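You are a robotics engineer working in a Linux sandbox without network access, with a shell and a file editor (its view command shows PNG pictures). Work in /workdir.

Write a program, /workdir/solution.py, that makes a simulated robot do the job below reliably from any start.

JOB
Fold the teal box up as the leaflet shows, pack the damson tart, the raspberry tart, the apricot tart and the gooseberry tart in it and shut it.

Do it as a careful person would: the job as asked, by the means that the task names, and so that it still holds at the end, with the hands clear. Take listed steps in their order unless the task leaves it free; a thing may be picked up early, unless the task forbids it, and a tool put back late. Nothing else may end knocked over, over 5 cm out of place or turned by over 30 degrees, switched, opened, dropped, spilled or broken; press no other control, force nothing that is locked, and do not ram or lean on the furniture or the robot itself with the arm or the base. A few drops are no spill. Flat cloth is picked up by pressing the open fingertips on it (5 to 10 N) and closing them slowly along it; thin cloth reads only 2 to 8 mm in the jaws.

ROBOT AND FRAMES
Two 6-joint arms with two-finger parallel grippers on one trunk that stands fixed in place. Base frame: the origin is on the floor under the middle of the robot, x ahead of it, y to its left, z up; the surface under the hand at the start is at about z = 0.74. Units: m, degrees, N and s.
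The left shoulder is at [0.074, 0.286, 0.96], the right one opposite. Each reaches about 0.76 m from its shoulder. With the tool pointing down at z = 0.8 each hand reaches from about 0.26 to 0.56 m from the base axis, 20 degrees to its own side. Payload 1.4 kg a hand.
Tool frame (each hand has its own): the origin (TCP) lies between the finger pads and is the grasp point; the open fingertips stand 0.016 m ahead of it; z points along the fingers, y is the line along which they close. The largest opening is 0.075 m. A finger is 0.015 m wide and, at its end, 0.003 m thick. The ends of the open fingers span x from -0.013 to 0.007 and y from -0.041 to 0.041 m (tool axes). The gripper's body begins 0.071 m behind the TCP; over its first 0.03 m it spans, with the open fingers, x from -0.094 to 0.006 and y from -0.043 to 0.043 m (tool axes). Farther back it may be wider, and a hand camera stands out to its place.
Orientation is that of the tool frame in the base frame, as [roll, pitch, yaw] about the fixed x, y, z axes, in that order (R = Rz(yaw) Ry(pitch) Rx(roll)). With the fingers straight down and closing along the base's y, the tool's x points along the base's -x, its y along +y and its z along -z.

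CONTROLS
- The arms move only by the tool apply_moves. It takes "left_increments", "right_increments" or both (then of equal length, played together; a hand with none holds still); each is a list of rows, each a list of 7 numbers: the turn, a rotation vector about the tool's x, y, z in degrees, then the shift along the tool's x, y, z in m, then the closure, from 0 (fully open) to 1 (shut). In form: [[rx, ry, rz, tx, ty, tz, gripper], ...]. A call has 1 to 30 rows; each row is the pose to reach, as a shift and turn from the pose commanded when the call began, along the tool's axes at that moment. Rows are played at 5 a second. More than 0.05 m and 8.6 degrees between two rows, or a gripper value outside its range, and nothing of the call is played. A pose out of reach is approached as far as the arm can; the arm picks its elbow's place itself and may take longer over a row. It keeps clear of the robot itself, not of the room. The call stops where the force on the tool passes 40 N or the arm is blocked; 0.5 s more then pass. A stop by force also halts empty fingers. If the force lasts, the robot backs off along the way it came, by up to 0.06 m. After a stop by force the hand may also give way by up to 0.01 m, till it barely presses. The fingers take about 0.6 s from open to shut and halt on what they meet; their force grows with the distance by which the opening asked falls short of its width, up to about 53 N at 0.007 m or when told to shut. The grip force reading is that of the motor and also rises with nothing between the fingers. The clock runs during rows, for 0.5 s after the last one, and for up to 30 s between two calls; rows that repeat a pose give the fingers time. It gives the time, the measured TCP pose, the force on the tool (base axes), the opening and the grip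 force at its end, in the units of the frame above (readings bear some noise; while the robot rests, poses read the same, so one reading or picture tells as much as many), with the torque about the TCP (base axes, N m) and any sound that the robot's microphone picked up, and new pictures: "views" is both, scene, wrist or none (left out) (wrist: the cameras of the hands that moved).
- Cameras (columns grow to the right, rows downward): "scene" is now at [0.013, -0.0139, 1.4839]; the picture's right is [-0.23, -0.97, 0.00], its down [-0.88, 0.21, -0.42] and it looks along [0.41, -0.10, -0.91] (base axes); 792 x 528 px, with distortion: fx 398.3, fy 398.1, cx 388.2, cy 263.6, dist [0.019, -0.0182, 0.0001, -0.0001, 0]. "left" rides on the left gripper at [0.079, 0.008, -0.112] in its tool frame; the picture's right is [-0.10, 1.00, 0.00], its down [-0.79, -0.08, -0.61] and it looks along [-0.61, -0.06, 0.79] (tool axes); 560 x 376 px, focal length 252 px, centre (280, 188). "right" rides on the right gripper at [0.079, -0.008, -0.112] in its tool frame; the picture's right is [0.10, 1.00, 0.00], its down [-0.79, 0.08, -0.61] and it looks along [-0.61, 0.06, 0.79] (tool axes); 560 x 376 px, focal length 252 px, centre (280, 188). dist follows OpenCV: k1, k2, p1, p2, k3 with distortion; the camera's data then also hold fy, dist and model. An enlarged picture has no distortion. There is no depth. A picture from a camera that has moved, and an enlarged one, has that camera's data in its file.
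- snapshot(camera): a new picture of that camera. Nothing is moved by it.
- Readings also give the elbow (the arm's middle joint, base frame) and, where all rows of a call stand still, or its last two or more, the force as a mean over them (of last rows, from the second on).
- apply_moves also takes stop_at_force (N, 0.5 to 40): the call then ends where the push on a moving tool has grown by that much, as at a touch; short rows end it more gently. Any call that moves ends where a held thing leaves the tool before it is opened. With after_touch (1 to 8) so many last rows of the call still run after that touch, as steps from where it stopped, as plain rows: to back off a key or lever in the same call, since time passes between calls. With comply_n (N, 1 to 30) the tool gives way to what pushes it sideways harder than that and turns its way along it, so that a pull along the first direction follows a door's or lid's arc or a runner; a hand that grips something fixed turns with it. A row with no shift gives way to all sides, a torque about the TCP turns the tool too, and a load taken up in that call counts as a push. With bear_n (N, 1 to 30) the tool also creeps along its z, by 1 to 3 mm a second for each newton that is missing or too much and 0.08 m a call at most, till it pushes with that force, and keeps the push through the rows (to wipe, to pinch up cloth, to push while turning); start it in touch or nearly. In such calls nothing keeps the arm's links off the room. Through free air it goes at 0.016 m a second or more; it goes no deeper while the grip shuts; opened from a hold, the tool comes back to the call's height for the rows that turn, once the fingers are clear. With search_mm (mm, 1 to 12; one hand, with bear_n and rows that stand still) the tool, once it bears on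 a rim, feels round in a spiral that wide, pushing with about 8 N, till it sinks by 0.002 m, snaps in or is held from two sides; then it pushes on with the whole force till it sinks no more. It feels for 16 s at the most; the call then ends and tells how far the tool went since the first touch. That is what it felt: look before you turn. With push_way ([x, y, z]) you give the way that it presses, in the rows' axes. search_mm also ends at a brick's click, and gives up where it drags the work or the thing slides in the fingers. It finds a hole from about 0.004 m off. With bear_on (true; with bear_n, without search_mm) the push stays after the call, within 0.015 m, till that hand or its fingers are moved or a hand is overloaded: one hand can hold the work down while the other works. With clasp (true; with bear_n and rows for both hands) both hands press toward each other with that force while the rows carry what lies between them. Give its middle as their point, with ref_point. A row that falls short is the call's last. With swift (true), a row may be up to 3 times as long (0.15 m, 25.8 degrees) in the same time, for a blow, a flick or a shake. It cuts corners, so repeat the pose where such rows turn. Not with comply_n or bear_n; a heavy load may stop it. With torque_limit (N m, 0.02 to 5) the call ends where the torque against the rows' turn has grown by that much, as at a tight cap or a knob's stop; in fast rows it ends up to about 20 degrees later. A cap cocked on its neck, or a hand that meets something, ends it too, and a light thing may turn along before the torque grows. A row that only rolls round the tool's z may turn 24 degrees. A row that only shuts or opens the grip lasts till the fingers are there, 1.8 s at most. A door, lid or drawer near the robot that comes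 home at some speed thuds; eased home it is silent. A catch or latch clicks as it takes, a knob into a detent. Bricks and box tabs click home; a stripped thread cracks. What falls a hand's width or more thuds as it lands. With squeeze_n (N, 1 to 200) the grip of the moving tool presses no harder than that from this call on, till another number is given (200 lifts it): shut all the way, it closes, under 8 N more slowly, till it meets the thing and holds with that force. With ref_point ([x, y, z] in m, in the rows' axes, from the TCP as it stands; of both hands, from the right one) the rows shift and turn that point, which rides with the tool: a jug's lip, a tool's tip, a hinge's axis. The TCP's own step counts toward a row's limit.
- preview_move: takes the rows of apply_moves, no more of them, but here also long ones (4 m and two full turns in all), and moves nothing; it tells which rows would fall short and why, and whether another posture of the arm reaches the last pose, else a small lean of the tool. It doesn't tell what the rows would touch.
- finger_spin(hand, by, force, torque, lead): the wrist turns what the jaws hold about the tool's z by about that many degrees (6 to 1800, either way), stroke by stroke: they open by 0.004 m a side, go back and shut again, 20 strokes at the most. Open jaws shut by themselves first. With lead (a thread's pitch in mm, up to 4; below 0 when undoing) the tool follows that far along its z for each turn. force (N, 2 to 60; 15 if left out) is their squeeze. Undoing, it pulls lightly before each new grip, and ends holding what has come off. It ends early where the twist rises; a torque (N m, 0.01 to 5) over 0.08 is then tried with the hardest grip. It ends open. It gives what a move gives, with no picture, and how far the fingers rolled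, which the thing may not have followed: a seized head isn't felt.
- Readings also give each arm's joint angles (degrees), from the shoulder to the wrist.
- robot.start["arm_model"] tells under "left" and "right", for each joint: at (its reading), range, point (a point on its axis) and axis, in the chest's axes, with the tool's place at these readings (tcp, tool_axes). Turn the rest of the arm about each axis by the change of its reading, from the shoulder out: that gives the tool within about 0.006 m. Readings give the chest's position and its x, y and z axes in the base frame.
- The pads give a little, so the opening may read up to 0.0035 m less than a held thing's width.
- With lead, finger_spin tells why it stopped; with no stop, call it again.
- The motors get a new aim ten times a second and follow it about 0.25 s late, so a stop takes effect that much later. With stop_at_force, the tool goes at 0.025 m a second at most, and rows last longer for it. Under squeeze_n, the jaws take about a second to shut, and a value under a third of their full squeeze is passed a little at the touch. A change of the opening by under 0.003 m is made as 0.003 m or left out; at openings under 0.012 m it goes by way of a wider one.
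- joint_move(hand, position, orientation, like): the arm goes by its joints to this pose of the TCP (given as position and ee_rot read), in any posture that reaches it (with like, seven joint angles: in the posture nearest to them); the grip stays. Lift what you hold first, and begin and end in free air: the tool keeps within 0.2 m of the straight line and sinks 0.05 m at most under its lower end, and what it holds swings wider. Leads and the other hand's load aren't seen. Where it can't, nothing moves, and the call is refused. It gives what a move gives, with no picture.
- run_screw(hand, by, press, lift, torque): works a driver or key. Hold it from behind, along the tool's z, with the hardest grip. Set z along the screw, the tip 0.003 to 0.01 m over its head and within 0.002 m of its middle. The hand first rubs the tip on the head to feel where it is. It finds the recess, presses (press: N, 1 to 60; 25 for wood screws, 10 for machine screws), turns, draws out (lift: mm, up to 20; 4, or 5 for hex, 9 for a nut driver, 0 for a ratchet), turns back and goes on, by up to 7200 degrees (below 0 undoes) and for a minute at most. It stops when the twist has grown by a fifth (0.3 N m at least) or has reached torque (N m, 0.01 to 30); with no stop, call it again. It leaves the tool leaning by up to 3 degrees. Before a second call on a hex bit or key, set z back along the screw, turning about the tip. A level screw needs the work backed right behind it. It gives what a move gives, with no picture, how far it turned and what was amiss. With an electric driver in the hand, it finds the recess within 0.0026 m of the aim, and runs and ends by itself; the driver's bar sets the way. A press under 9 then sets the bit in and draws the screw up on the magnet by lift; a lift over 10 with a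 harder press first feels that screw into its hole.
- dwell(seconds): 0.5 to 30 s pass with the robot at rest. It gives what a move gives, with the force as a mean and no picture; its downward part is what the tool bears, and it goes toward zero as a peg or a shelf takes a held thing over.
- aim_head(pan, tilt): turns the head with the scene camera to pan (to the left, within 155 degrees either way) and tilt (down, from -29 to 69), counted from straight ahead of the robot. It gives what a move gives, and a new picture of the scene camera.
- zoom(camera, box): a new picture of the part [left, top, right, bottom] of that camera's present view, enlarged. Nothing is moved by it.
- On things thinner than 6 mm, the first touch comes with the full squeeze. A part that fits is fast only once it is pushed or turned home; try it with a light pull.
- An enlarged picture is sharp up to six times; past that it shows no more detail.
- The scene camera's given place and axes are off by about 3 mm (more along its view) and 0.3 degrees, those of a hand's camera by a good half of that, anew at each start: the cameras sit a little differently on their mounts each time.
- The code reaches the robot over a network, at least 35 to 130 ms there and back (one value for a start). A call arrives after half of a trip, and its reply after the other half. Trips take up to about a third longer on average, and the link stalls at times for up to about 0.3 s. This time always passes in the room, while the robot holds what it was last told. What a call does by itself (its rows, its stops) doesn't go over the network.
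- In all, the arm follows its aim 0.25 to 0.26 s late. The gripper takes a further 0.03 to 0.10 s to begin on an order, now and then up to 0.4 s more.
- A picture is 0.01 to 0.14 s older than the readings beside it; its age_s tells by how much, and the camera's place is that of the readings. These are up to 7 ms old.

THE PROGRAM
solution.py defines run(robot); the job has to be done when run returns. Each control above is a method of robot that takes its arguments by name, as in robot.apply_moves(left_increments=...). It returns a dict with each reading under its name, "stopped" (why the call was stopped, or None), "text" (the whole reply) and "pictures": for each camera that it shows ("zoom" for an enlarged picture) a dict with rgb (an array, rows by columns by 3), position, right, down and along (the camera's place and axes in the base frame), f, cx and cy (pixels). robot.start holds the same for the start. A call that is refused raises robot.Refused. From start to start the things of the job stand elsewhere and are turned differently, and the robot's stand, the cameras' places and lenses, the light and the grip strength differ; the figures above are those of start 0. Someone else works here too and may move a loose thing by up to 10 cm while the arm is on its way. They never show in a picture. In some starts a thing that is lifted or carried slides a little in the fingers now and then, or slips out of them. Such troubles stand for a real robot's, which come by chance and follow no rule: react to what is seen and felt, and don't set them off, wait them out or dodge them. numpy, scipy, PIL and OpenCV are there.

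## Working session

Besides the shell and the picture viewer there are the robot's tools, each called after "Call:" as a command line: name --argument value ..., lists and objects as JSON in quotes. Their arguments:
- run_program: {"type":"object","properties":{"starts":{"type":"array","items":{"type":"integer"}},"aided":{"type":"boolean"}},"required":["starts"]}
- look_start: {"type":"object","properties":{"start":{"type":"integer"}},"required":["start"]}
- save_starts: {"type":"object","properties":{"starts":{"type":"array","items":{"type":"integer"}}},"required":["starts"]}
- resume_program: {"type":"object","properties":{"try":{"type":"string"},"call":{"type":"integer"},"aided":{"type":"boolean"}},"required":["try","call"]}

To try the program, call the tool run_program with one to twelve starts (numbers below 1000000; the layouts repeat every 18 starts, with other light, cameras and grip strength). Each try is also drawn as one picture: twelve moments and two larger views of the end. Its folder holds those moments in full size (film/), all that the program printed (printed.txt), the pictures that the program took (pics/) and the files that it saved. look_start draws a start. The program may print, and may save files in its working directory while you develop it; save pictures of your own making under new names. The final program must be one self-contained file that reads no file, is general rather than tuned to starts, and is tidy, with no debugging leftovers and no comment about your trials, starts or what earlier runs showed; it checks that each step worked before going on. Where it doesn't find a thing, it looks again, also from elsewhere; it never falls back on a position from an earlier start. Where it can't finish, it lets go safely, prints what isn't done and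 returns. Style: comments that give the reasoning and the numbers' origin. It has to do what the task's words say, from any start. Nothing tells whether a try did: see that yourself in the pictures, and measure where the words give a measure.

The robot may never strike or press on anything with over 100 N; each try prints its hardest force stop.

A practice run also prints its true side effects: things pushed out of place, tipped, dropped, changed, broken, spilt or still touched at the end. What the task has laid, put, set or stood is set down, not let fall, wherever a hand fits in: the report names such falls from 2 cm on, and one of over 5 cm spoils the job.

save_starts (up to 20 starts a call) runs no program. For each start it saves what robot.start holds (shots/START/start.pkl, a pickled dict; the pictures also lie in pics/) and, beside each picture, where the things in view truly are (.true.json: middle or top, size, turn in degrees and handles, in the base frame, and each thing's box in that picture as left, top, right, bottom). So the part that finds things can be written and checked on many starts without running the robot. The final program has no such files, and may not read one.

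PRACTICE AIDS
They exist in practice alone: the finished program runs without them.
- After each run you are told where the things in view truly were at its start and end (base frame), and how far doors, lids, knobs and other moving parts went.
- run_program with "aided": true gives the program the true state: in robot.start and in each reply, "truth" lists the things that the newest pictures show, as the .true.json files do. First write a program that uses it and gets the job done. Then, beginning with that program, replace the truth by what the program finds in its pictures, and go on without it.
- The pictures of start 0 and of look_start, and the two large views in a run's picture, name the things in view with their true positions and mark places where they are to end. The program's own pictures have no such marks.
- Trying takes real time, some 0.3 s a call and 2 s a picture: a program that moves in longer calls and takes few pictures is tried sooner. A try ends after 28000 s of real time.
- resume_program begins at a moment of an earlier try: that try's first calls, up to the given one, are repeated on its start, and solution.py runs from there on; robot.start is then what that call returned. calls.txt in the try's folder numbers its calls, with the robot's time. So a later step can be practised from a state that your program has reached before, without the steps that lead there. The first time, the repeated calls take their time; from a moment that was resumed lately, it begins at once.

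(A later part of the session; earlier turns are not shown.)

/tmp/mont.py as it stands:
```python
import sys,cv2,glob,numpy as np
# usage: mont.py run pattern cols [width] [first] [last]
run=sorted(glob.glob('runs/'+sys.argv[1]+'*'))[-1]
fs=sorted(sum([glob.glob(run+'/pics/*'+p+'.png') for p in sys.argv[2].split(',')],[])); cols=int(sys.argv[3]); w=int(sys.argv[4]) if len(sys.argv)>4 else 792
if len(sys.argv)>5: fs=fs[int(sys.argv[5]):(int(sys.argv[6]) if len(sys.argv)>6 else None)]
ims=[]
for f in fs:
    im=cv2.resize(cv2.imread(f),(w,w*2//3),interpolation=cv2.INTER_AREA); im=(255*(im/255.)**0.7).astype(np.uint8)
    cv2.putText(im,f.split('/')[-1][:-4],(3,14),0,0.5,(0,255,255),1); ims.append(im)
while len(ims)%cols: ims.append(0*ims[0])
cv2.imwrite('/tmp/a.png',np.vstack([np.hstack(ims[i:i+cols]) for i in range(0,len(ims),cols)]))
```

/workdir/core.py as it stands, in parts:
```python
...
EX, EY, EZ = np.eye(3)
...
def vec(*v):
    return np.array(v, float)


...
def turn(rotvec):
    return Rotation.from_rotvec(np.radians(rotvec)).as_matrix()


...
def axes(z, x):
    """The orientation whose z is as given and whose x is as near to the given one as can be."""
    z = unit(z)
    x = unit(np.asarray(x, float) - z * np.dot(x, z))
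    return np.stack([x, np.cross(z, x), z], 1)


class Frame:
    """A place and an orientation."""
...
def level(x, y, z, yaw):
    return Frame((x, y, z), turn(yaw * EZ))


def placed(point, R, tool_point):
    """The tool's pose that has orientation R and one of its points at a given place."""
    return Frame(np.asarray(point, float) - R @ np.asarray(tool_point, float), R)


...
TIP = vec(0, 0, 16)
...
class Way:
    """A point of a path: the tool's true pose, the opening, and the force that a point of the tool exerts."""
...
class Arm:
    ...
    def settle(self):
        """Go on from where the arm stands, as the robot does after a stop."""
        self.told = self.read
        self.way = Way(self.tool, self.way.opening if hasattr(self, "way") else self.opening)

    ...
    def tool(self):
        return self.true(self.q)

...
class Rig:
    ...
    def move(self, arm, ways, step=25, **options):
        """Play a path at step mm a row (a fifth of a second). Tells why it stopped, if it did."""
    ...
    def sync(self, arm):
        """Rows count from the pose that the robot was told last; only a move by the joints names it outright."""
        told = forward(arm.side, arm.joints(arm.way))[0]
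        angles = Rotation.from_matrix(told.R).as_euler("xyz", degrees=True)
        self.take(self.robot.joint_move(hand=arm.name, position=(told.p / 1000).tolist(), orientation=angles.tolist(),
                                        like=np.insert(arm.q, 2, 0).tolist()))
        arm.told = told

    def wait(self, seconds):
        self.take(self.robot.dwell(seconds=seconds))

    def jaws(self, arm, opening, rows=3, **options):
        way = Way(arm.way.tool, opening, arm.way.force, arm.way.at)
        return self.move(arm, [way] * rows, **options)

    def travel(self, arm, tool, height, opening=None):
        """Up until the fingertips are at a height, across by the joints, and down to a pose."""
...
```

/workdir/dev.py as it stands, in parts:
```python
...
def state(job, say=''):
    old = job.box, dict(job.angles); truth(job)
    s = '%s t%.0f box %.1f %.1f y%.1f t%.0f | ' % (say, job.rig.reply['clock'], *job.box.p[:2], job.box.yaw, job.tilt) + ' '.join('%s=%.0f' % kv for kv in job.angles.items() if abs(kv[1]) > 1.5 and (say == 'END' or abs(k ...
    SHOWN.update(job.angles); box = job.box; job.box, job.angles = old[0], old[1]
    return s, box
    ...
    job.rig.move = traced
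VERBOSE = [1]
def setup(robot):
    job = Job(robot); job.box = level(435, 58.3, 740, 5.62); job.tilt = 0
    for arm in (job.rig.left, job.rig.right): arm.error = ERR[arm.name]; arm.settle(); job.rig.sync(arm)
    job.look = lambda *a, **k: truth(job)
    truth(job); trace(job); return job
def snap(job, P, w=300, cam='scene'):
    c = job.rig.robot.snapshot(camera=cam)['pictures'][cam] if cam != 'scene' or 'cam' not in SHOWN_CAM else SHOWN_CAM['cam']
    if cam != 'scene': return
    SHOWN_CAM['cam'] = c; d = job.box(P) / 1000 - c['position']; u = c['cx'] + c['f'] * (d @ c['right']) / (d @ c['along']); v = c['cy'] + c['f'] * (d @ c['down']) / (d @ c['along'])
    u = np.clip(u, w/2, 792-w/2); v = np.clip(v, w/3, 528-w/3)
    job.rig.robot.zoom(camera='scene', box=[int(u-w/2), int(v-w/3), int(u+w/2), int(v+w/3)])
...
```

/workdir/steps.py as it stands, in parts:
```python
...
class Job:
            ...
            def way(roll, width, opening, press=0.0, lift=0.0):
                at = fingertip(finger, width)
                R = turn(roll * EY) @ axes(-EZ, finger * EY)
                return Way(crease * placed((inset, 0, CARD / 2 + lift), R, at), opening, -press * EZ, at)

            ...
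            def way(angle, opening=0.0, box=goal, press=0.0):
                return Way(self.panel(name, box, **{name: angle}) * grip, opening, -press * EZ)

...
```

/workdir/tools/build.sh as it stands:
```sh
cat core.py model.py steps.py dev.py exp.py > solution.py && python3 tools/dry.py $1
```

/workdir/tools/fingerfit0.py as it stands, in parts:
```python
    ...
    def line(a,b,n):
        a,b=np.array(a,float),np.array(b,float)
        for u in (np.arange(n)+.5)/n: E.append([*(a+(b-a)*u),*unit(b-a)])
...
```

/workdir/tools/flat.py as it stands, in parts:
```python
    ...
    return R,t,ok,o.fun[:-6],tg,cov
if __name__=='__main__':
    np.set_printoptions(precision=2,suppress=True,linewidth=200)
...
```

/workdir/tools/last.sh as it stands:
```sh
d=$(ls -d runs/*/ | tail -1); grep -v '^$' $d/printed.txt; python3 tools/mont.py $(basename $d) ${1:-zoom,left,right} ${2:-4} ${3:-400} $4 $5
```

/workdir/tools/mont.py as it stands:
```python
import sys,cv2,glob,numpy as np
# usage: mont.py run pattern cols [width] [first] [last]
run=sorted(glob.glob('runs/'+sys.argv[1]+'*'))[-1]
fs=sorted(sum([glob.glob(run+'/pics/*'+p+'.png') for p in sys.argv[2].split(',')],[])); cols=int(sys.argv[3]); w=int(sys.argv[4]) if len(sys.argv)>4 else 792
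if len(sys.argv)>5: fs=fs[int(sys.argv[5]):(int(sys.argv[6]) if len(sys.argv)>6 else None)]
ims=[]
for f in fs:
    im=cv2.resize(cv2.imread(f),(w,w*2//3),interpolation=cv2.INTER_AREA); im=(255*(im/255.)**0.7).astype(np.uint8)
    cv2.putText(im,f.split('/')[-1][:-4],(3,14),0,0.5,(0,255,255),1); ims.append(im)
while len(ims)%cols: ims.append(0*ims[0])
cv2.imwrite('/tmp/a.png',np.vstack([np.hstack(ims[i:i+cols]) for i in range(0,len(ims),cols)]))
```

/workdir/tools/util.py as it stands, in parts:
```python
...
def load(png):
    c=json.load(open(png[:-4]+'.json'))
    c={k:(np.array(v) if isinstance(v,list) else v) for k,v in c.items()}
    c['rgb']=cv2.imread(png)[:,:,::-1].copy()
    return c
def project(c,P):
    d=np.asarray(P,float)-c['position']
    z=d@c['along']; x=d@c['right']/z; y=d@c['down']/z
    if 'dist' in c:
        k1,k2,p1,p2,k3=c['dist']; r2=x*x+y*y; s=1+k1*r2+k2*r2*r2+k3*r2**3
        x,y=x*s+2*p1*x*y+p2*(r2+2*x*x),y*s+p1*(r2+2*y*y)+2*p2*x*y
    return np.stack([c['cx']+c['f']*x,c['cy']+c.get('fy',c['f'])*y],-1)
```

Call:
resume_program --try "034_start2" --call 55 --aided true

```text
start 2: the program ran to its end; ended at 212 s after 25 calls; force stops 0; side effects: sr box inner is still touched; sr box left side is still touched; picture: runs/039_start2/film.png
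truly, at the start (base frame, m): teal box middle [0.435, 0.058, 0.741], turned 6.0 degrees; damson tart middle [0.435, -0.321, 0.761], turned -39.0 degrees; teal box inside top [0.435, 0.06, 0.743], turned 6.0 degrees; raspberry tart middle [0.501, -0.374, 0.761], turned -16.0 degrees; apricot tart middle [0.492, -0.251, 0.761], turned 7.0 degrees; gooseberry tart middle [0.557, -0.304, 0.761], turned 30.0 degrees; teal box left side middle [0.33, 0.048, 0.741], turned to 0.0 degrees (shut 90.0, open 0.0); teal box left front ear middle [0.341, -0.064, 0.741], turned to -0.0 degrees (shut 90.0, open 0.0); teal box left back ear middle [0.319, 0.158, 0.741], turned to 0.0 degrees (shut 90.0, open 0.0); teal box front wall middle [0.446, -0.052, 0.741], turned to -0.0 degrees (shut 90.0, open 0.0); teal box back wall middle [0.424, 0.169, 0.741], turned to -0.0 degrees (shut 90.0, open 0.0); cooling board middle [0.496, -0.312, 0.746], turned -39.0 degrees; teal box wall top middle [0.448, -0.079, 0.741], turned to -0.0 degrees (shut 90.0, open 0.0); teal box inner wall middle [0.451, -0.106, 0.741], turned to 0.0 degrees (shut 90.0, open 0.0); teal box left lid wing middle [0.319, 0.268, 0.741], turned to 0.0 degrees (shut 90.0, open 0.0); teal box right side middle [0.54, 0.069, 0.741], turned to 0.0 degrees (shut 90.0, open 0.0)
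truly, at the end (base frame, m): teal box middle [0.347, 0.248, 0.742], turned -3.0 degrees; damson tart middle [0.435, -0.321, 0.761], turned -39.0 degrees; teal box inside top [0.347, 0.25, 0.743], turned -3.0 degrees; raspberry tart middle [0.501, -0.374, 0.761], turned -16.0 degrees; apricot tart middle [0.492, -0.251, 0.761], turned 7.0 degrees; gooseberry tart middle [0.557, -0.304, 0.761], turned 30.0 degrees; teal box inner wall middle [0.342, 0.168, 0.792], turned to 60.4 degrees (shut 90.0, open 0.0); teal box wall top middle [0.341, 0.143, 0.788], turned to 52.7 degrees (shut 90.0, open 0.0); teal box front wall middle [0.341, 0.151, 0.764], turned to 64.5 degrees (shut 90.0, open 0.0); teal box left back ear middle [0.271, 0.363, 0.765], turned to 0.1 degrees (shut 90.0, open 0.0); teal box left side middle [0.265, 0.253, 0.766], turned to 89.2 degrees (shut 90.0, open 0.0); teal box left front ear middle [0.289, 0.167, 0.766], turned to 87.8 degrees (shut 90.0, open 0.0); teal box right front ear middle [0.396, 0.16, 0.768], turned to 86.3 degrees (shut 90.0, open 0.0); teal box back wall middle [0.353, 0.359, 0.741], turned to 0.1 degrees (shut 90.0, open 0.0); teal box right side middle [0.43, 0.244, 0.766], turned to 86.1 degrees (shut 90.0, open 0.0); teal box left lid wing middle [0.263, 0.472, 0.742], turned to 0.2 degrees (shut 90.0, open 0.0)
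truly, parts that move: teal box left side turns from 90 (shut) to 0 (open) degrees: 0 at the start, 0 to 89.9 on the way, 89.2 at the end; teal box left front ear turns from 90 (shut) to 0 (open) degrees: -0 at the start, -0 to 103.6 on the way, 87.8 at the end; teal box left back ear turns from 90 (shut) to 0 (open) degrees: 0 at the start, 0 to 0.1 on the way, 0.1 at the end; teal box front wall turns from 90 (shut) to 0 (open) degrees: -0 at the start, -0 to 91.1 on the way, 64.5 at the end; teal box back wall turns from 90 (shut) to 0 (open) degrees: -0 at the start, -0 to 1.8 on the way, 0.1 at the end; teal box wall top turns from 90 (shut) to 0 (open) degrees: -0 at the start, -0 to 96.5 on the way, 52.7 at the end; teal box inner wall turns from 90 (shut) to 0 (open) degrees: 0 at the start, 0 to 109.7 on the way, 60.4 at the end; teal box left lid wing turns from 90 (shut) to 0 (open) degrees: 0 at the start, 0 to 0.2 on the way, 0.2 at the end
2.] o45.1 g3  
fold_front:r t205 box 347.1 249.4 y-2.6 t0 | front=90 top=96 inner=48 sideR=90 | at [ -3.9 -67.1  21.5] e [0. 0. 0.] F [ 0.  2. -0.] o36.5 g2 stopped in row 2 (right hand): the held thing left the tool; 
fold_front:r t206 box 347.0 249.4 y-2.6 t0 | inner=61 | at [ -2.1 -58.8  12.1] e [1.2 5.8 4.1] F [ 2. 11.  4.] o27.5 g2  
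fold_front:r t207 box 347.4 249.6 y-2.5 t0 | top=72 inner=100 sideR=88 | at [ -2.1 -71.6  12.5] e [1.9 7.2 4.5] F [ 2. 10.  2.] o15.0 g14  
fold_front:r t209 box 347.2 249.5 y-2.6 t0 | top=70 inner=110 | at [ -1.9 -74.5  11.9] e [1.9 4.3 3.9] F [1. 5. 3.] o8.6 g29  
fold_front:r t210 box 347.3 249.6 y-2.5 t0 | inner=109 | at [ -2.7 -86.   11.5] e [ 1.2 -7.2  3.5] F [-2. -1.  5.] o39.4 g0  
fold_front:r t212 box 346.7 248.1 y-3.1 t0 | front=65 top=53 inner=60 sideR=86 fearR=86 fearL=88 | at [ -2.6 -85.4  64.3] e [-0.1 -1.  -3.7] F [ 5. 11. -1.] o39.7 g0  
END t212 box 346.7 248.1 y-3.1 t0 | front=65 top=53 inner=60 sideR=86 fearR=86 sideL=89 fearL=88
```

```bash
cd /workdir; sh tools/last.sh zoom 1 700
```

```text
fold_front:l t175 box 344.0 244.9 y-3.2 t0 | sideR=78 fearR=79 sideL=78 fearL=81 | at [-86.5  61.1  69. ] e [-0.2  1.2 -0.2] F [ 0. -0.  2.] o30.4 g0  
fold_front:l t177 box 344.0 244.9 y-3.2 t0 |  | at [-86.3  60.5  25. ] e [-0.   0.6  0.8] F [0. 0. 4.] o30.4 g0  
fold_front:l t179 box 346.7 244.5 y-3.1 t0 |  | at [-88.7  60.6  24.7] e [0.3 0.3 0.5] F [-0. -0.  1.] o2.2 g31  
fold_front:l t182 box 347.5 249.0 y-3.6 t7 | back=2 sideL=85 | at [-85.1  61.9  54.2] e [ 0.1  2.2 -1.7] F [-2. -3.  1.] o2.2 g31  
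fold_front:r t188 box 347.5 249.0 y-3.8 t7 |  | at [   0.4 -218.2   38.6] e [ 1.3  1.1 -1.4] F [-1. -1.  4.] o0.0 g43  
fold_front:r t190 box 348.2 252.5 y-3.5 t7 |  | at [  -2.7 -177.9   12.6] e [ 0.  -6.1 -3.4] F [-1. -6.  3.] o0.0 g43  
fold_front:l t192 box 346.7 250.2 y-3.2 t0 | front=11 top=6 inner=5 sideL=89 | at [-84.2  59.7  24. ] e [-0.3  5.1 -0.7] F [ 1.  9. 13.] o2.2 g31  
fold_front:r t194 box 346.7 249.8 y-3.2 t0 | front=21 top=8 inner=7 | at [  -2.5 -173.    47.2] e [-0.1 -3.9 -2.8] F [-1. -0. -7.] o0.0 g43  
fold_front:r t195 box 347.2 250.2 y-2.8 t0 | front=35 top=11 inner=10 fearL=84 | at [  -2.9 -156.2   68.5] e [ 0.9 -2.8 -1.5] F [ 1. -2.  2.] o0.0 g43  
fold_front:r t196 box 347.4 250.1 y-2.7 t0 | front=58 top=7 inner=6 sideR=78 fearR=80 fearL=87 | at [  -5.3 -125.8   75.6] e [-1.1 -0.4 -0.4] F [-2. -8.  1.] o0.0 g43  
fold_front:r t197 box 347.4 250.0 y-2.8 t0 | front=84 top=6 inner=5 sideR=76 fearR=88 fearL=89 | at [ -7.  -93.2  83.1] e [-3.2  2.   3.1] F [-2. -6.  1.] o45.1 g0  
fold_front:r t198 box 347.2 250.1 y-2.7 t0 | front=91 top=24 inner=12 fearR=95 fearL=93 | at [ -7.3 -73.7  79.4] e [-3.7  1.7  0.4] F [-2. -8.  4.] o45.1 g0  
fold_front:r t199 box 347.3 250.1 y-2.7 t0 | top=62 sideR=82 fearR=106 fearL=101 | at [ -8.1 -61.6  66. ] e [-4.6 -1.3 -3. ] F [-2. -9.  7.] o45.1 g0  
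fold_front:r t201 box 347.2 249.9 y-2.7 t0 | top=82 inner=14 sideR=90 fearL=104 | at [ -5.2 -44.   53.8] e [-1.8  7.2  3.8] F [ -3. -10.   8.] o45.1 g0  
fold_front:r t203 box 347.1 249.3 y-2.7 t0 | front=87 top=87 inner=43 fearR=89 fearL=89 | at [ -6.1 -41.7  29.9] e [-2.9  6.9 -3.1] F [ 0. -2.  2.] o45.1 g3  
fold_front:r t205 box 347.1 249.4 y-2.6 t0 | front=90 top=96 inner=48 sideR=90 | at [ -3.9 -67.1  21.5] e [0. 0. 0.] F [ 0.  2. -0.] o36.5 g2 stopped in row 2 (right hand): the held thing left the tool; 
fold_front:r t206 box 347.0 249.4 y-2.6 t0 | inner=61 | at [ -2.1 -58.8  12.1] e [1.2 5.8 4.1] F [ 2. 11.  4.] o27.5 g2  
fold_front:r t207 box 347.4 249.6 y-2.5 t0 | top=72 inner=100 sideR=88 | at [ -2.1 -71.6  12.5] e [1.9 7.2 4.5] F [ 2. 10.  2.] o15.0 g14  
fold_front:r t209 box 347.2 249.5 y-2.6 t0 | top=70 inner=110 | at [ -1.9 -74.5  11.9] e [1.9 4.3 3.9] F [1. 5. 3.] o8.6 g29  
fold_front:r t210 box 347.3 249.6 y-2.5 t0 | inner=109 | at [ -2.7 -86.   11.5] e [ 1.2 -7.2  3.5] F [-2. -1.  5.] o39.4 g0  
fold_front:r t212 box 346.7 248.1 y-3.1 t0 | front=65 top=53 inner=60 sideR=86 fearR=86 fearL=88 | at [ -2.6 -85.4  64.3] e [-0.1 -1.  -3.7] F [ 5. 11. -1.] o39.7 g0  
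END t212 box 346.7 248.1 y-3.1 t0 | front=65 top=53 inner=60 sideR=86 fearR=86 sideL=89 fearL=88
```

View /tmp/a.png

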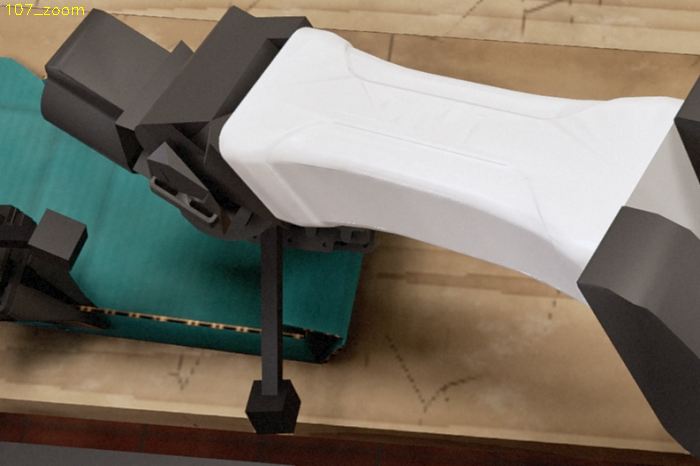

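```bash
cd /workdir; tail -28 runs/039_start2/calls.txt | cut -c1-130; ls runs/00[3-9]*/pics | head -70 | tr '\n' ' '
```

```text
53 166.8 s apply_moves
54 168.0 s apply_moves
55 169.1 s apply_moves
56 170.0 s joint_move
57 170.8 s joint_move
58 175.3 s apply_moves
59 176.9 s apply_moves
60 179.3 s apply_moves
61 182.0 s apply_moves
62 188.2 s apply_moves
63 190.4 s apply_moves
64 192.1 s apply_moves
65 193.5 s apply_moves
66 194.9 s apply_moves
67 196.1 s apply_moves
68 197.2 s apply_moves
69 198.2 s apply_moves
70 199.3 s apply_moves
71 201.1 s apply_moves
72 203.3 s apply_moves
73 204.8 s apply_moves
74 205.9 s apply_moves
75 207.2 s apply_moves
76 208.9 s apply_moves
77 210.4 s apply_moves
78 211.7 s apply_moves
79 211.8 s snapshot
80 211.9 s zoom
runs/003_start2/pics: 000_left.json 000_left.png 000_right.json 000_right.png 000_scene.json 000_scene.png 003_scene.json 003_scene.png 004_zoom.json 004_zoom.png 005_zoom.json 005_zoom.png 006_zoom.json 006_zoom.png 007_zoom.json 007_zoom.png 008_zoom.json 008_zoom.png 009_scene.json 009_scene.png 010_zoom.json 010_zoom.png  runs/004_start2/pics: 003_scene.json 003_scene.png 004_zoom.json 004_zoom.png 005_zoom.json 005_zoom.png 006_zoom.json 006_zoom.png 007_zoom.json 007_zoom.png 008_zoom.json 008_zoom.png 009_zoom.json 009_zoom.png 010_zoom.json 010_zoom.png 011_scene.json 011_scene.png 012_zoom.json 012_zoom.png 013_zoom.json 013_zoom.png 014_zoom.json 014_zoom.png 015_zoom.json 015_zoom.png 016_zoom.json 016_zoom.png 017_zoom.json 017_zoom.png 018_zoom.json 018_zoom.png  runs/005_start2/pics: 003_scene.json 003_scene.png 006_zoom.json 006_zoom.png 010_zoom.json 010_zoom.png  runs/006_start2/pics: 003_scene.json 003_scene.png 006_left.json 
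```

```bash
cd /workdir; cat tools/util.py; python3 - <<'E'
import sys,glob,cv2,numpy as np
sys.path.insert(0,'tools')
from util import *
G={}; exec(open('core.py').read()+open('model.py').read(),G)
box=G['level'](435,58.3,740,5.62)
ims=[]
for f in sorted(glob.glob('runs/004_start2/pics/*zoom.png'))+sorted(glob.glob('runs/003_start2/pics/*zoom.png')):
    import json
    j=json.load(open(f[:-4]+'.json')); 
    P=box([(45,-80,3),(-45,-80,3)])/1000
    d=P-np.array(j['position']); u=j['cx']+j['f']*(d@j['right'])/(d@j['along']); v=j['cy']+j['f']*(d@j['down'])/(d@j['along'])
    print(f,round(j['f']),u.round(),v.round())
E
```

```text
import cv2,glob,json,numpy as np
def load(png):
    c=json.load(open(png[:-4]+'.json'))
    c={k:(np.array(v) if isinstance(v,list) else v) for k,v in c.items()}
    c['rgb']=cv2.imread(png)[:,:,::-1].copy()
    return c
def project(c,P):
    d=np.asarray(P,float)-c['position']
    z=d@c['along']; x=d@c['right']/z; y=d@c['down']/z
    if 'dist' in c:
        k1,k2,p1,p2,k3=c['dist']; r2=x*x+y*y; s=1+k1*r2+k2*r2*r2+k3*r2**3
        x,y=x*s+2*p1*x*y+p2*(r2+2*x*x),y*s+p1*(r2+2*y*y)+2*p2*x*y
    return np.stack([c['cx']+c['f']*x,c['cy']+c.get('fy',c['f'])*y],-1)
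runs/004_start2/pics/004_zoom.png 1096 [549. 552.] [673. 792.]
runs/004_start2/pics/005_zoom.png 3017 [1166. 1175.] [1633. 1962.]
runs/004_start2/pics/006_zoom.png 3017 [555. 563.] [1633. 1962.]
runs/004_start2/pics/007_zoom.png 3013 [1165. 1174.] [1282. 1611.]
runs/004_start2/pics/008_zoom.png 3013 [554. 563.] [1282. 1611.]
runs/004_start2/pics/009_zoom.png 3013 [1165. 1174.] [ 934. 1262.]
runs/004_start2/pics/010_zoom.png 3013 [554. 563.] [ 934. 1262.]
runs/004_start2/pics/012_zoom.png 1006 [530. 529.] [190. 283.]
runs/004_start2/pics/013_zoom.png 2260 [1122. 1119.] [297. 505.]
runs/004_start2/pics/014_zoom.png 2260 [664. 661.] [297. 505.]
runs/004_start2/pics/015_zoom.png 2260 [207. 204.] [297. 505.]
runs/004_start2/pics/016_zoom.png 2263 [1122. 1119.] [-162.   47.]
runs/004_start2/pics/017_zoom.png 2263 [665. 662.] [-162.   47.]
runs/004_start2/pics/018_zoom.png 2263 [207. 204.] [-162.   47.]
runs/003_start2/pics/004_zoom.png 907 [500. 500.] [730. 823.]
runs/003_start2/pics/005_zoom.png 1815 [997. 996.] [1461. 1647.]
runs/003_start2/pics/006_zoom.png 1815 [211. 210.] [1461. 1647.]
runs/003_start2/pics/007_zoom.png 1809 [995. 994.] [ 935. 1120.]
runs/003_start2/pics/008_zoom.png 1809 [212. 211.] [ 935. 1120.]
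runs/003_start2/pics/010_zoom.png 755 [587. 576.] [250. 320.]
```

```bash
cd /workdir; cat > tools/rect.py <<'E'
import sys,glob,cv2,numpy as np
sys.path.insert(0,'tools')
from util import *
G={}; exec(open('core.py').read()+open('model.py').read(),G)
def rect(f,box,X,Y,z=3,s=8):
    c=load(f); xs=np.arange(X[0],X[1],1/s); ys=np.arange(Y[1],Y[0],-1/s)
    P=np.stack([*np.meshgrid(xs,ys),np.full((len(ys),len(xs)),z)],-1)
    uv=project(c,box(P)/1000).astype(np.float32)
    im=cv2.remap(c['rgb'][:,:,::-1],uv[...,0],uv[...,1],cv2.INTER_LINEAR)
    im=(255*(im/255.)**0.7).astype(np.uint8).copy()
    for x in range(int(X[0])//10*10,int(X[1]),10): cv2.putText(im,str(x),(int((x-X[0])*s),10),0,0.35,(0,255,255)); cv2.line(im,(int((x-X[0])*s),0),(int((x-X[0])*s),6),(0,255,255))
    for y in range(int(Y[0])//10*10,int(Y[1]),10): cv2.putText(im,str(y),(8,int((Y[1]-y)*s)),0,0.35,(0,255,255)); cv2.line(im,(0,int((Y[1]-y)*s)),(6,int((Y[1]-y)*s)),(0,255,255))
    return im
if __name__=='__main__':
    cv2.imwrite('/tmp/a.png',rect('runs/004_start2/pics/015_zoom.png',G['level'](435,58.3,740,5.62),(10,100),(-105,-60),s=9))
E
python3 tools/rect.py
```

```text
(no output)
```

View /tmp/a.png

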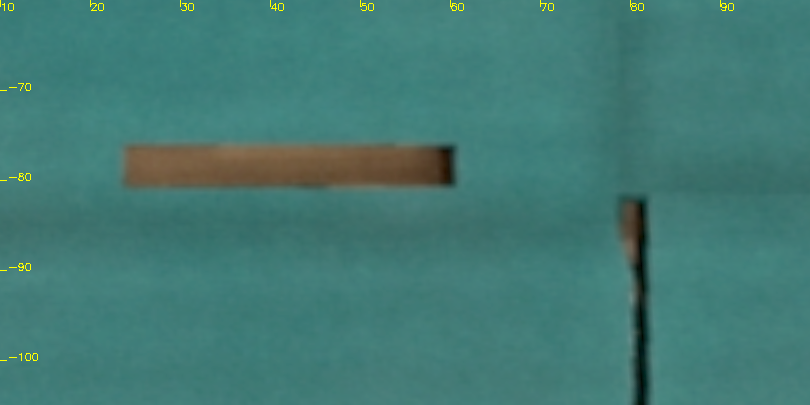

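```bash
cd /workdir; sed -i "s/'%s=%.0f' % kv for kv in job.angles.items() if abs(kv\[1\]) > 1.5 and (say == 'END' or abs(kv\[1\] - SHOWN.get(kv\[0\], 0)) > 0.9)/'%s=%.1f' % kv for kv in job.angles.items() if abs(kv[1]) > 1.5 and (say == 'END' or abs(kv[1] - SHOWN.get(kv[0], 0)) > 0.4)/" dev.py
python3 - <<'E'
s=open('/workdir/dev.py').read()
s=s.replace("arm.settle(); job.rig.sync(arm)","arm.settle(); arm.way.opening = 0 if arm.grip > 8 else arm.opening; SYNC and job.rig.sync(arm)")
s=s.replace("VERBOSE = [1]","VERBOSE = [1]; SYNC = True")
open('/workdir/dev.py','w').write(s)
E
cat > exp.py <<'E'
def main(job):
    job.box=level(347.2,249.5,740,-2.6); job.look(); rig,r=job.rig,job.right
    print(state(job,'END')[0])
    t=r.way.tool
    rig.move(r,[Way(t+-3*EZ,0,-5*EZ)]*2,step=5)
    rig.move(r,[Way(t+-6*EZ,0,-10*EZ)]*2,step=5)
    rig.move(r,[Way(t+-6*EZ,0,-10*EZ)]*4,step=5,squeeze_n=10)
    rig.move(r,[Way(t+-6*EZ,0,-10*EZ)]*4,step=5,squeeze_n=5)
    rig.move(r,[Way(t+3*EZ,0)]*4,step=5,squeeze_n=20)
    rig.move(r,[Way(t+-6*EZ,0,-10*EZ)]*4,step=5)
    rig.jaws(r,30)
E
sh tools/build.sh
```

```text
END t0 box 347.2 249.5 y-2.6 t0 | 
END t10 box 347.2 249.5 y-2.6 t0 |
```

Call:
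resume_program --try "039_start2" --call 76 --aided true

```text
start 2: the program ran to its end; ended at 223 s after 9 calls; force stops 0; side effects: sr box is still touched; sr box inner is still touched; sr box left side is still touched; picture: runs/040_start2/film.png
truly, at the start (base frame, m): teal box middle [0.435, 0.058, 0.741], turned 6.0 degrees; damson tart middle [0.435, -0.321, 0.761], turned -39.0 degrees; teal box inside top [0.435, 0.06, 0.743], turned 6.0 degrees; raspberry tart middle [0.501, -0.374, 0.761], turned -16.0 degrees; apricot tart middle [0.492, -0.251, 0.761], turned 7.0 degrees; gooseberry tart middle [0.557, -0.304, 0.761], turned 30.0 degrees; teal box left side middle [0.33, 0.048, 0.741], turned to 0.0 degrees (shut 90.0, open 0.0); teal box left front ear middle [0.341, -0.064, 0.741], turned to -0.0 degrees (shut 90.0, open 0.0); teal box left back ear middle [0.319, 0.158, 0.741], turned to 0.0 degrees (shut 90.0, open 0.0); teal box front wall middle [0.446, -0.052, 0.741], turned to -0.0 degrees (shut 90.0, open 0.0); teal box back wall middle [0.424, 0.169, 0.741], turned to -0.0 degrees (shut 90.0, open 0.0); cooling board middle [0.496, -0.312, 0.746], turned -39.0 degrees; teal box wall top middle [0.448, -0.079, 0.741], turned to -0.0 degrees (shut 90.0, open 0.0); teal box inner wall middle [0.451, -0.106, 0.741], turned to 0.0 degrees (shut 90.0, open 0.0); teal box left lid wing middle [0.319, 0.268, 0.741], turned to 0.0 degrees (shut 90.0, open 0.0); teal box right side middle [0.54, 0.069, 0.741], turned to 0.0 degrees (shut 90.0, open 0.0)
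truly, at the end (base frame, m): teal box middle [0.347, 0.249, 0.742], turned -3.0 degrees; damson tart middle [0.435, -0.321, 0.761], turned -39.0 degrees; teal box inside top [0.347, 0.251, 0.743], turned -3.0 degrees; raspberry tart middle [0.501, -0.374, 0.761], turned -16.0 degrees; apricot tart middle [0.492, -0.251, 0.761], turned 7.0 degrees; gooseberry tart middle [0.557, -0.304, 0.761], turned 30.0 degrees; teal box front wall middle [0.343, 0.162, 0.766], turned to 89.8 degrees (shut 90.0, open 0.0); teal box inner wall middle [0.343, 0.169, 0.768], turned to 105.8 degrees (shut 90.0, open 0.0); teal box wall top middle [0.343, 0.166, 0.79], turned to 74.1 degrees (shut 90.0, open 0.0); teal box left front ear middle [0.291, 0.168, 0.766], turned to 89.6 degrees (shut 90.0, open 0.0); teal box right front ear middle [0.396, 0.163, 0.766], turned to 89.6 degrees (shut 90.0, open 0.0); teal box left side middle [0.266, 0.253, 0.766], turned to 89.2 degrees (shut 90.0, open 0.0); teal box back wall middle [0.353, 0.36, 0.742], turned to -0.2 degrees (shut 90.0, open 0.0); teal box right side middle [0.429, 0.245, 0.766], turned to 88.5 degrees (shut 90.0, open 0.0); teal box left lid wing middle [0.262, 0.473, 0.742], turned to 0.2 degrees (shut 90.0, open 0.0); teal box right back ear middle [0.435, 0.355, 0.766], turned to -0.1 degrees (shut 90.0, open 0.0)
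truly, parts that move: teal box left side turns from 90 (shut) to 0 (open) degrees: 0 at the start, 0 to 89.9 on the way, 89.2 at the end; teal box left front ear turns from 90 (shut) to 0 (open) degrees: -0 at the start, -0 to 103.6 on the way, 89.6 at the end; teal box left back ear turns from 90 (shut) to 0 (open) degrees: 0 at the start, 0 to 0.1 on the way, 0.1 at the end; teal box front wall turns from 90 (shut) to 0 (open) degrees: -0 at the start, -0 to 91.1 on the way, 89.8 at the end; teal box back wall turns from 90 (shut) to 0 (open) degrees: -0 at the start, -0.2 to 1.8 on the way, -0.2 at the end; teal box wall top turns from 90 (shut) to 0 (open) degrees: -0 at the start, -0 to 96.5 on the way, 74.1 at the end; teal box inner wall turns from 90 (shut) to 0 (open) degrees: 0 at the start, 0 to 109.7 on the way, 105.8 at the end; teal box left lid wing turns from 90 (shut) to 0 (open) degrees: 0 at the start, 0 to 0.2 on the way, 0.2 at the end
=89.6 sideL=89.4 fearL=89.6
main:r t212 box 347.8 249.5 y-2.6 t0 |  | at [ -3.2 -81.9  10. ] e [-0.8 -0.2  1.3] F [ 1.  3. 10.] o8.6 g28  
main:r t214 box 347.8 249.5 y-2.6 t0 | top=71.3 inner=108.8 | at [ -3.9 -82.7   7.4] e [-1.5 -1.1  1.7] F [-3. -4. 20.] o8.6 g28  
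main:r t215 box 347.8 249.5 y-2.6 t0 | top=72.0 inner=108.2 | at [ -3.9 -82.8   7.4] e [-1.5 -1.1  1.7] F [-3. -4. 20.] o9.0 g13  
main:r t216 box 347.8 249.5 y-2.6 t0 | top=72.7 inner=107.5 | at [ -3.8 -82.8   7.4] e [-1.3 -1.1  1.7] F [-3.  1. 19.] o9.0 g6  
main:r t219 box 346.9 247.0 y-2.6 t1 |  | at [ -2.3 -80.9  15.2] e [-0.7 -1.8  0.5] F [-4. -8.  0.] o9.0 g17  
main:r t221 box 347.1 248.8 y-2.8 t0 |  | at [ -4.  -82.5   7.4] e [-2.6 -1.5  1.7] F [-3. -3. 21.] o9.0 g18  
main:r t223 box 347.3 248.9 y-2.8 t0 | top=74.1 inner=105.8 | at [ -4.1 -92.    7.5] e [ -2.5 -10.9   1.8] F [-3. -3. 22.] o29.4 g0  
END t223 box 347.3 248.9 y-2.8 t0 | front=89.8 top=74.1 inner=105.8 sideR=88.5 fearR=89.6 sideL=89.2 fearL=89.6
```

```bash
cd /workdir; tail -3 runs/040_start2/calls.txt
cat > exp.py <<'E'
def main(job):
    job.box=level(347.2,249.5,740,-2.6); job.look(); rig,r=job.rig,job.right
    t=r.way.tool; b=job.box
    rig.move(r,[Way(t+8*EY+3*EZ,30),Way(t+8*EY+60*EZ,30)],step=10)
    rig.jaws(r,0,squeeze_n=30)
    job.look(); b=job.box
    R=r.way.tool.R
    for f in (0,5,10,15,20,28):
        rig.move(r,[Way(placed(b((0,-83.3,52 if f else 60)),R,TIP),0,-f*EZ)]*2,step=5)
    rig.move(r,[Way(placed(b((0,-83.3,80)),R,TIP),0)]*2,step=10)
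    rig.jaws(job.left,30); rig.move(job.left,[Way(job.left.way.tool+60*EZ)])
    rig.travel(r,Frame((200,-400,1000),axes(-EZ,vec(-1,.5,0))),900)
    rig.travel(job.left,Frame((150,550,1000),axes(-EZ,vec(-.76,-.64,0))),900)
    snap(job,(0,-60,20),180)
E
sh tools/build.sh
```

```text
83 219.0 s apply_moves
84 221.4 s apply_moves
85 222.9 s apply_moves
#MARGIN right -6.2 [-51.7   4.5  81.4  94.2  90.1 -11.7]
#MARGIN right -6.2 [-51.7   4.5  81.4  94.2  90.1 -11.7]
END t3 box 347.2 249.5 y-2.6 t0 |Traceback (most recent call last):
  File "<string>", line 658, in run
  File "<string>", line 669, in main
  File "<string>", line 633, in traced
  File "<string>", line 250, in move
  File "<string>", line 224, in rows
Failed: a pose is out of the right arm's reach

END t3 box 347.2 249.5 y-2.6 t0 |
```

Call:
resume_program --try "040_start2" --call 85 --aided true

```text
start 2: the program ran to its end; ended at 254 s after 17 calls; force stops 0; side effects: none; picture: runs/041_start2/film.png
truly, at the start (base frame, m): teal box middle [0.435, 0.058, 0.741], turned 6.0 degrees; damson tart middle [0.435, -0.321, 0.761], turned -39.0 degrees; teal box inside top [0.435, 0.06, 0.743], turned 6.0 degrees; raspberry tart middle [0.501, -0.374, 0.761], turned -16.0 degrees; apricot tart middle [0.492, -0.251, 0.761], turned 7.0 degrees; gooseberry tart middle [0.557, -0.304, 0.761], turned 30.0 degrees; teal box left side middle [0.33, 0.048, 0.741], turned to 0.0 degrees (shut 90.0, open 0.0); teal box left front ear middle [0.341, -0.064, 0.741], turned to -0.0 degrees (shut 90.0, open 0.0); teal box left back ear middle [0.319, 0.158, 0.741], turned to 0.0 degrees (shut 90.0, open 0.0); teal box front wall middle [0.446, -0.052, 0.741], turned to -0.0 degrees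 (shut 90.0, open 0.0); teal box back wall middle [0.424, 0.169, 0.741], turned to -0.0 degrees (shut 90.0, open 0.0); cooling board middle [0.496, -0.312, 0.746], turned -39.0 degrees; teal box wall top middle [0.448, -0.079, 0.741], turned to -0.0 degrees (shut 90.0, open 0.0); teal box inner wall middle [0.451, -0.106, 0.741], turned to 0.0 degrees (shut 90.0, open 0.0); teal box left lid wing middle [0.319, 0.268, 0.741], turned to 0.0 degrees (shut 90.0, open 0.0); teal box right side middle [0.54, 0.069, 0.741], turned to 0.0 degrees (shut 90.0, open 0.0)
truly, at the end (base frame, m): teal box middle [0.348, 0.249, 0.742], turned -3.0 degrees; damson tart middle [0.435, -0.321, 0.761], turned -39.0 degrees; teal box inside top [0.348, 0.251, 0.743], turned -3.0 degrees; raspberry tart middle [0.501, -0.374, 0.761], turned -16.0 degrees; apricot tart middle [0.492, -0.251, 0.761], turned 7.0 degrees; gooseberry tart middle [0.557, -0.304, 0.761], turned 30.0 degrees; teal box left lid wing middle [0.263, 0.473, 0.742], turned to 0.2 degrees (shut 90.0, open 0.0); teal box left back ear middle [0.271, 0.363, 0.765], turned to 0.1 degrees (shut 90.0, open 0.0); teal box lid flap middle [0.363, 0.566, 0.742], turned to 0.0 degrees (shut 90.0, open 0.0); teal box lid middle [0.358, 0.465, 0.741], turned to 0.0 degrees (shut 90.0, open 0.0); teal box back wall middle [0.353, 0.36, 0.742], turned to -0.0 degrees (shut 90.0, open 0.0); teal box left side middle [0.266, 0.253, 0.766], turned to 89.1 degrees (shut 90.0, open 0.0); cooling board middle [0.496, -0.312, 0.746], turned -39.0 degrees; teal box right lid wing middle [0.454, 0.464, 0.742], turned to 0.1 degrees (shut 90.0, open 0.0); teal box right back ear middle [0.435, 0.355, 0.765], turned to -0.1 degrees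 (shut 90.0, open 0.0)
truly, parts that move: teal box left side turns from 90 (shut) to 0 (open) degrees: 0 at the start, 0 to 89.4 on the way, 89.1 at the end; teal box left front ear turns from 90 (shut) to 0 (open) degrees: -0 at the start, -0 to 90.1 on the way, 89.6 at the end; teal box left back ear turns from 90 (shut) to 0 (open) degrees: 0 at the start, 0 to 0.1 on the way, 0.1 at the end; teal box front wall turns from 90 (shut) to 0 (open) degrees: -0 at the start, -0 to 90.5 on the way, 89.4 at the end; teal box back wall turns from 90 (shut) to 0 (open) degrees: -0 at the start, -0.2 to 0.4 on the way, -0 at the end; teal box wall top turns from 90 (shut) to 0 (open) degrees: -0 at the start, -0 to 85.8 on the way, 85.8 at the end; teal box inner wall turns from 90 (shut) to 0 (open) degrees: 0 at the start, 0 to 109.7 on the way, 93.3 at the end; teal box left lid wing turns from 90 (shut) to 0 (open) degrees: 0 at the start, 0 to 0.2 on the way, 0.2 at the end
-3.   0.1] F [-4. -3. 26.] o0.0 g7  
main:r t236 box 347.8 249.1 y-2.7 t0 |  | at [ -5.2 -88.4  46.6] e [-5.  -4.9 -5.4] F [-3.  1. 29.] o0.0 g7  
main:r t238 box 347.8 249.1 y-2.7 t0 | top=84.8 inner=94.3 | at [ -6.1 -89.3  43.9] e [-5.9 -5.8 -8.1] F [-4. -2. 38.] o0.0 g7  
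main:r t241 box 347.8 248.9 y-2.7 t0 | front=89.4 top=85.8 inner=93.3 fearL=89.6 | at [ -1.5 -83.   80.1] e [-1.2  0.3  0.1] F [-1. -2. -1.] o0.0 g6  
main:l t242 box 347.8 248.9 y-2.7 t0 |  | at [-84.2  60.   24.9] e [0.1 0.1 0.1] F [0. 1. 0.] o30.4 g0  
main:l t243 box 347.8 248.9 y-2.7 t0 |  | at [-85.1  59.7  83.6] e [-0.8 -0.3 -1.2] F [ 0. -1. -2.] o30.4 g0  
main:r t250 box 347.8 248.9 y-2.7 t0 |  | at [-116.9 -655.8  243.9] e [-0.  -0.6 -0.1] F [ 2. -2.  1.] o0.0 g7  
main:l t254 box 347.7 248.8 y-2.7 t0 | top=74.8 inner=104.0 sideR=88.5 | at [-211.1  292.1  242.7] e [ 0.8  0.7 -1.3] F [0. 1. 2.] o30.4 g0  
END t254 box 347.7 248.8 y-2.7 t0 | front=89.6 top=74.8 inner=104.0 sideR=88.5 sideL=89.1 fearL=89.6
```

```bash
cd /workdir; sh tools/last.sh zoom 1 700; tail -19 runs/041_start2/calls.txt | tr '\n' ';'
```

```text
main:r t227 box 347.5 248.9 y-2.8 t0 | front=89.6 top=74.6 inner=104.3 sideR=88.5 sideL=89.2 fearL=89.6 | at [ -4.6 -85.7  66.7] e [-0.2 -1.8 -0.8] F [ 1.  1. -2.] o30.1 g0  
main:r t229 box 347.6 248.9 y-2.8 t0 |  | at [ -5.8 -84.3  68.7] e [-1.3 -0.4  1.2] F [-1. -4. -1.] o0.0 g6  
main:r t230 box 347.6 248.9 y-2.8 t0 |  | at [ -1.6 -84.3  60.9] e [-1.6 -1.   0.9] F [-1.  0.  1.] o0.0 g7  
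main:r t232 box 347.7 248.9 y-2.8 t0 | top=80.5 inner=98.5 | at [ -2.6 -84.7  57. ] e [-2.5 -1.5  5. ] F [-1.  4. 15.] o0.0 g6  CLICK
main:r t233 box 347.8 248.9 y-2.7 t0 | front=90.2 | at [ -3.  -84.8  55.2] e [-2.8 -1.5  3.2] F [-4.  1. 22.] o0.0 g6  
main:r t235 box 347.8 249.1 y-2.7 t0 |  | at [ -4.2 -86.5  52.1] e [-4.  -3.   0.1] F [-4. -3. 26.] o0.0 g7  
main:r t236 box 347.8 249.1 y-2.7 t0 |  | at [ -5.2 -88.4  46.6] e [-5.  -4.9 -5.4] F [-3.  1. 29.] o0.0 g7  
main:r t238 box 347.8 249.1 y-2.7 t0 | top=84.8 inner=94.3 | at [ -6.1 -89.3  43.9] e [-5.9 -5.8 -8.1] F [-4. -2. 38.] o0.0 g7  
main:r t241 box 347.8 248.9 y-2.7 t0 | front=89.4 top=85.8 inner=93.3 fearL=89.6 | at [ -1.5 -83.   80.1] e [-1.2  0.3  0.1] F [-1. -2. -1.] o0.0 g6  
main:l t242 box 347.8 248.9 y-2.7 t0 |  | at [-84.2  60.   24.9] e [0.1 0.1 0.1] F [0. 1. 0.] o30.4 g0  
main:l t243 box 347.8 248.9 y-2.7 t0 |  | at [-85.1  59.7  83.6] e [-0.8 -0.3 -1.2] F [ 0. -1. -2.] o30.4 g0  
main:r t250 box 347.8 248.9 y-2.7 t0 |  | at [-116.9 -655.8  243.9] e [-0.  -0.6 -0.1] F [ 2. -2.  1.] o0.0 g7  
main:l t254 box 347.7 248.8 y-2.7 t0 | top=74.8 inner=104.0 sideR=88.5 | at [-211.1  292.1  242.7] e [ 0.8  0.7 -1.3] F [0. 1. 2.] o30.4 g0  
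END t254 box 347.7 248.8 y-2.7 t0 | front=89.6 top=74.8 inner=104.0 sideR=88.5 sideL=89.1 fearL=89.6
84 221.4 s apply_moves;85 222.9 s apply_moves;86 223.7 s joint_move;87 224.6 s joint_move;88 226.7 s apply_moves;89 229.1 s apply_moves;90 230.3 s apply_moves;91 232.0 s apply_moves;92 233.4 s apply_moves;93 234.9 s apply_moves;94 236.3 s apply_moves;95 238.0 s apply_moves;96 240.6 s apply_moves;97 242.1 s apply_moves;98 243.4 s apply_moves;99 249.7 s apply_moves;100 253.9 s apply_moves;101 254.1 s snapshot;102 254.2 s zoom;
```

View /tmp/a.png

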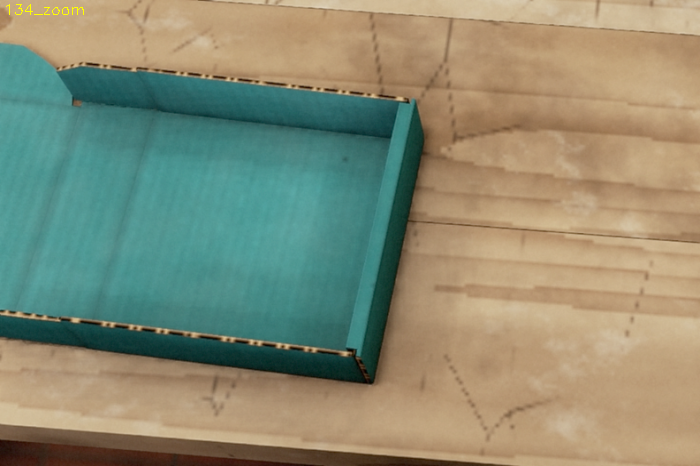

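```bash
cd /workdir
cat > exp.py <<'E'
def main(job):
    job.box=level(347.7,248.8,740,-2.7); job.look(); rig,r=job.rig,job.right
    b=job.box
    R=b.R@axes(-EZ,-EX)@turn(-20*EY)@turn(0*EZ)
    def w(z,f=0): return Way(placed(b((0,-83.3,z)),R,TIP),0,-f*EZ)
    rig.travel(r,w(70).tool,830,0)
    for k in range(2):
        rig.move(r,[w(58)],step=5)
        for f in (0,5,10):
            rig.move(r,[w(53,f)]*2,step=5)
            if 'click' in rig.reply['text']: print([l for l in rig.reply['text'].split('\n') if 'click' in l], list(rig.reply))
        rig.wait(10*k+1); print(state(job,'END')[0])
        rig.move(r,[w(70)],step=5); rig.move(r,[Way(w(70).tool+-90*EY)])
        rig.robot.snapshot(camera='scene'); rig.wait(1); print(state(job,'END')[0])
        rig.move(r,[w(70)])
E
sh tools/build.sh
```

```text
END t0 box 347.7 248.8 y-2.7 t0 |Traceback (most recent call last):
  File "<string>", line 658, in run
  File "<string>", line 666, in main
  File "<string>", line 294, in travel
Failed: a pose is out of the right arm's reach

END t0 box 347.7 248.8 y-2.7 t0 |
```

Call:
resume_program --try "041_start2" --call 100 --aided true

```text
start 2: the program ran to its end; ended at 256 s after 2 calls; force stops 0; side effects: none; picture: runs/042_start2/film.png
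truly, at the start (base frame, m): teal box middle [0.435, 0.058, 0.741], turned 6.0 degrees; damson tart middle [0.435, -0.321, 0.761], turned -39.0 degrees; teal box inside top [0.435, 0.06, 0.743], turned 6.0 degrees; raspberry tart middle [0.501, -0.374, 0.761], turned -16.0 degrees; apricot tart middle [0.492, -0.251, 0.761], turned 7.0 degrees; gooseberry tart middle [0.557, -0.304, 0.761], turned 30.0 degrees; teal box left side middle [0.33, 0.048, 0.741], turned to 0.0 degrees (shut 90.0, open 0.0); teal box left front ear middle [0.341, -0.064, 0.741], turned to -0.0 degrees (shut 90.0, open 0.0); teal box left back ear middle [0.319, 0.158, 0.741], turned to 0.0 degrees (shut 90.0, open 0.0); teal box front wall middle [0.446, -0.052, 0.741], turned to -0.0 degrees (shut 90.0, open 0.0); teal box back wall middle [0.424, 0.169, 0.741], turned to -0.0 degrees (shut 90.0, open 0.0); cooling board middle [0.496, -0.312, 0.746], turned -39.0 degrees; teal box wall top middle [0.448, -0.079, 0.741], turned to -0.0 degrees (shut 90.0, open 0.0); teal box inner wall middle [0.451, -0.106, 0.741], turned to 0.0 degrees (shut 90.0, open 0.0); teal box left lid wing middle [0.319, 0.268, 0.741], turned to 0.0 degrees (shut 90.0, open 0.0); teal box right side middle [0.54, 0.069, 0.741], turned to 0.0 degrees (shut 90.0, open 0.0)
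truly, at the end (base frame, m): teal box middle [0.348, 0.249, 0.742], turned -3.0 degrees; damson tart middle [0.435, -0.321, 0.761], turned -39.0 degrees; teal box inside top [0.348, 0.251, 0.743], turned -3.0 degrees; raspberry tart middle [0.501, -0.374, 0.761], turned -16.0 degrees; apricot tart middle [0.492, -0.251, 0.761], turned 7.0 degrees; gooseberry tart middle [0.557, -0.304, 0.761], turned 30.0 degrees; teal box left lid wing middle [0.263, 0.473, 0.742], turned to 0.2 degrees (shut 90.0, open 0.0); teal box left back ear middle [0.271, 0.363, 0.765], turned to 0.1 degrees (shut 90.0, open 0.0); teal box lid flap middle [0.363, 0.566, 0.742], turned to 0.0 degrees (shut 90.0, open 0.0); teal box lid middle [0.358, 0.465, 0.741], turned to 0.0 degrees (shut 90.0, open 0.0); teal box back wall middle [0.353, 0.36, 0.742], turned to -0.0 degrees (shut 90.0, open 0.0); teal box left side middle [0.266, 0.253, 0.766], turned to 89.1 degrees (shut 90.0, open 0.0); cooling board middle [0.496, -0.312, 0.746], turned -39.0 degrees; teal box right lid wing middle [0.454, 0.464, 0.742], turned to 0.1 degrees (shut 90.0, open 0.0); teal box right back ear middle [0.435, 0.355, 0.765], turned to -0.1 degrees (shut 90.0, open 0.0)
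truly, parts that move: teal box left side turns from 90 (shut) to 0 (open) degrees: 0 at the start, 0 to 89.2 on the way, 89.1 at the end; teal box left front ear turns from 90 (shut) to 0 (open) degrees: -0 at the start, -0 to 90.1 on the way, 89.6 at the end; teal box left back ear turns from 90 (shut) to 0 (open) degrees: 0 at the start, 0 to 0.1 on the way, 0.1 at the end; teal box front wall turns from 90 (shut) to 0 (open) degrees: -0 at the start, -0 to 90.5 on the way, 89.4 at the end; teal box back wall turns from 90 (shut) to 0 (open) degrees: -0 at the start, -0.2 to -0 on the way, -0 at the end; teal box wall top turns from 90 (shut) to 0 (open) degrees: -0 at the start, -0 to 85.8 on the way, 85.8 at the end; teal box inner wall turns from 90 (shut) to 0 (open) degrees: 0 at the start, 0 to 105.8 on the way, 93.3 at the end; teal box left lid wing turns from 90 (shut) to 0 (open) degrees: 0 at the start, 0 to 0.2 on the way, 0.2 at the end
Traceback (most recent call last):
  File "solution.py", line 658, in run
    try: main(job)
         ~~~~^^^^^
  File "solution.py", line 666, in main
    rig.travel(r,w(70).tool,830,0)
    ~~~~~~~~~~^^^^^^^^^^^^^^^^^^^^
  File "solution.py", line 294, in travel
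    raise Failed("a pose is out of the %s arm's reach" % arm.name)
<run_path>.Failed: a pose is out of the right arm's reach

END t256 box 343.9 249.0 y-2.9 t0 | sideL=89.1
```

```bash
cd /workdir; d=$(ls -d runs/*/ | tail -1); grep -v '^$' $d/printed.txt
```

```text
Traceback (most recent call last):
  File "solution.py", line 658, in run
    try: main(job)
         ~~~~^^^^^
  File "solution.py", line 666, in main
    rig.travel(r,w(70).tool,830,0)
    ~~~~~~~~~~^^^^^^^^^^^^^^^^^^^^
  File "solution.py", line 294, in travel
    raise Failed("a pose is out of the %s arm's reach" % arm.name)
<run_path>.Failed: a pose is out of the right arm's reach
END t256 box 343.9 249.0 y-2.9 t0 | sideL=89.1
```

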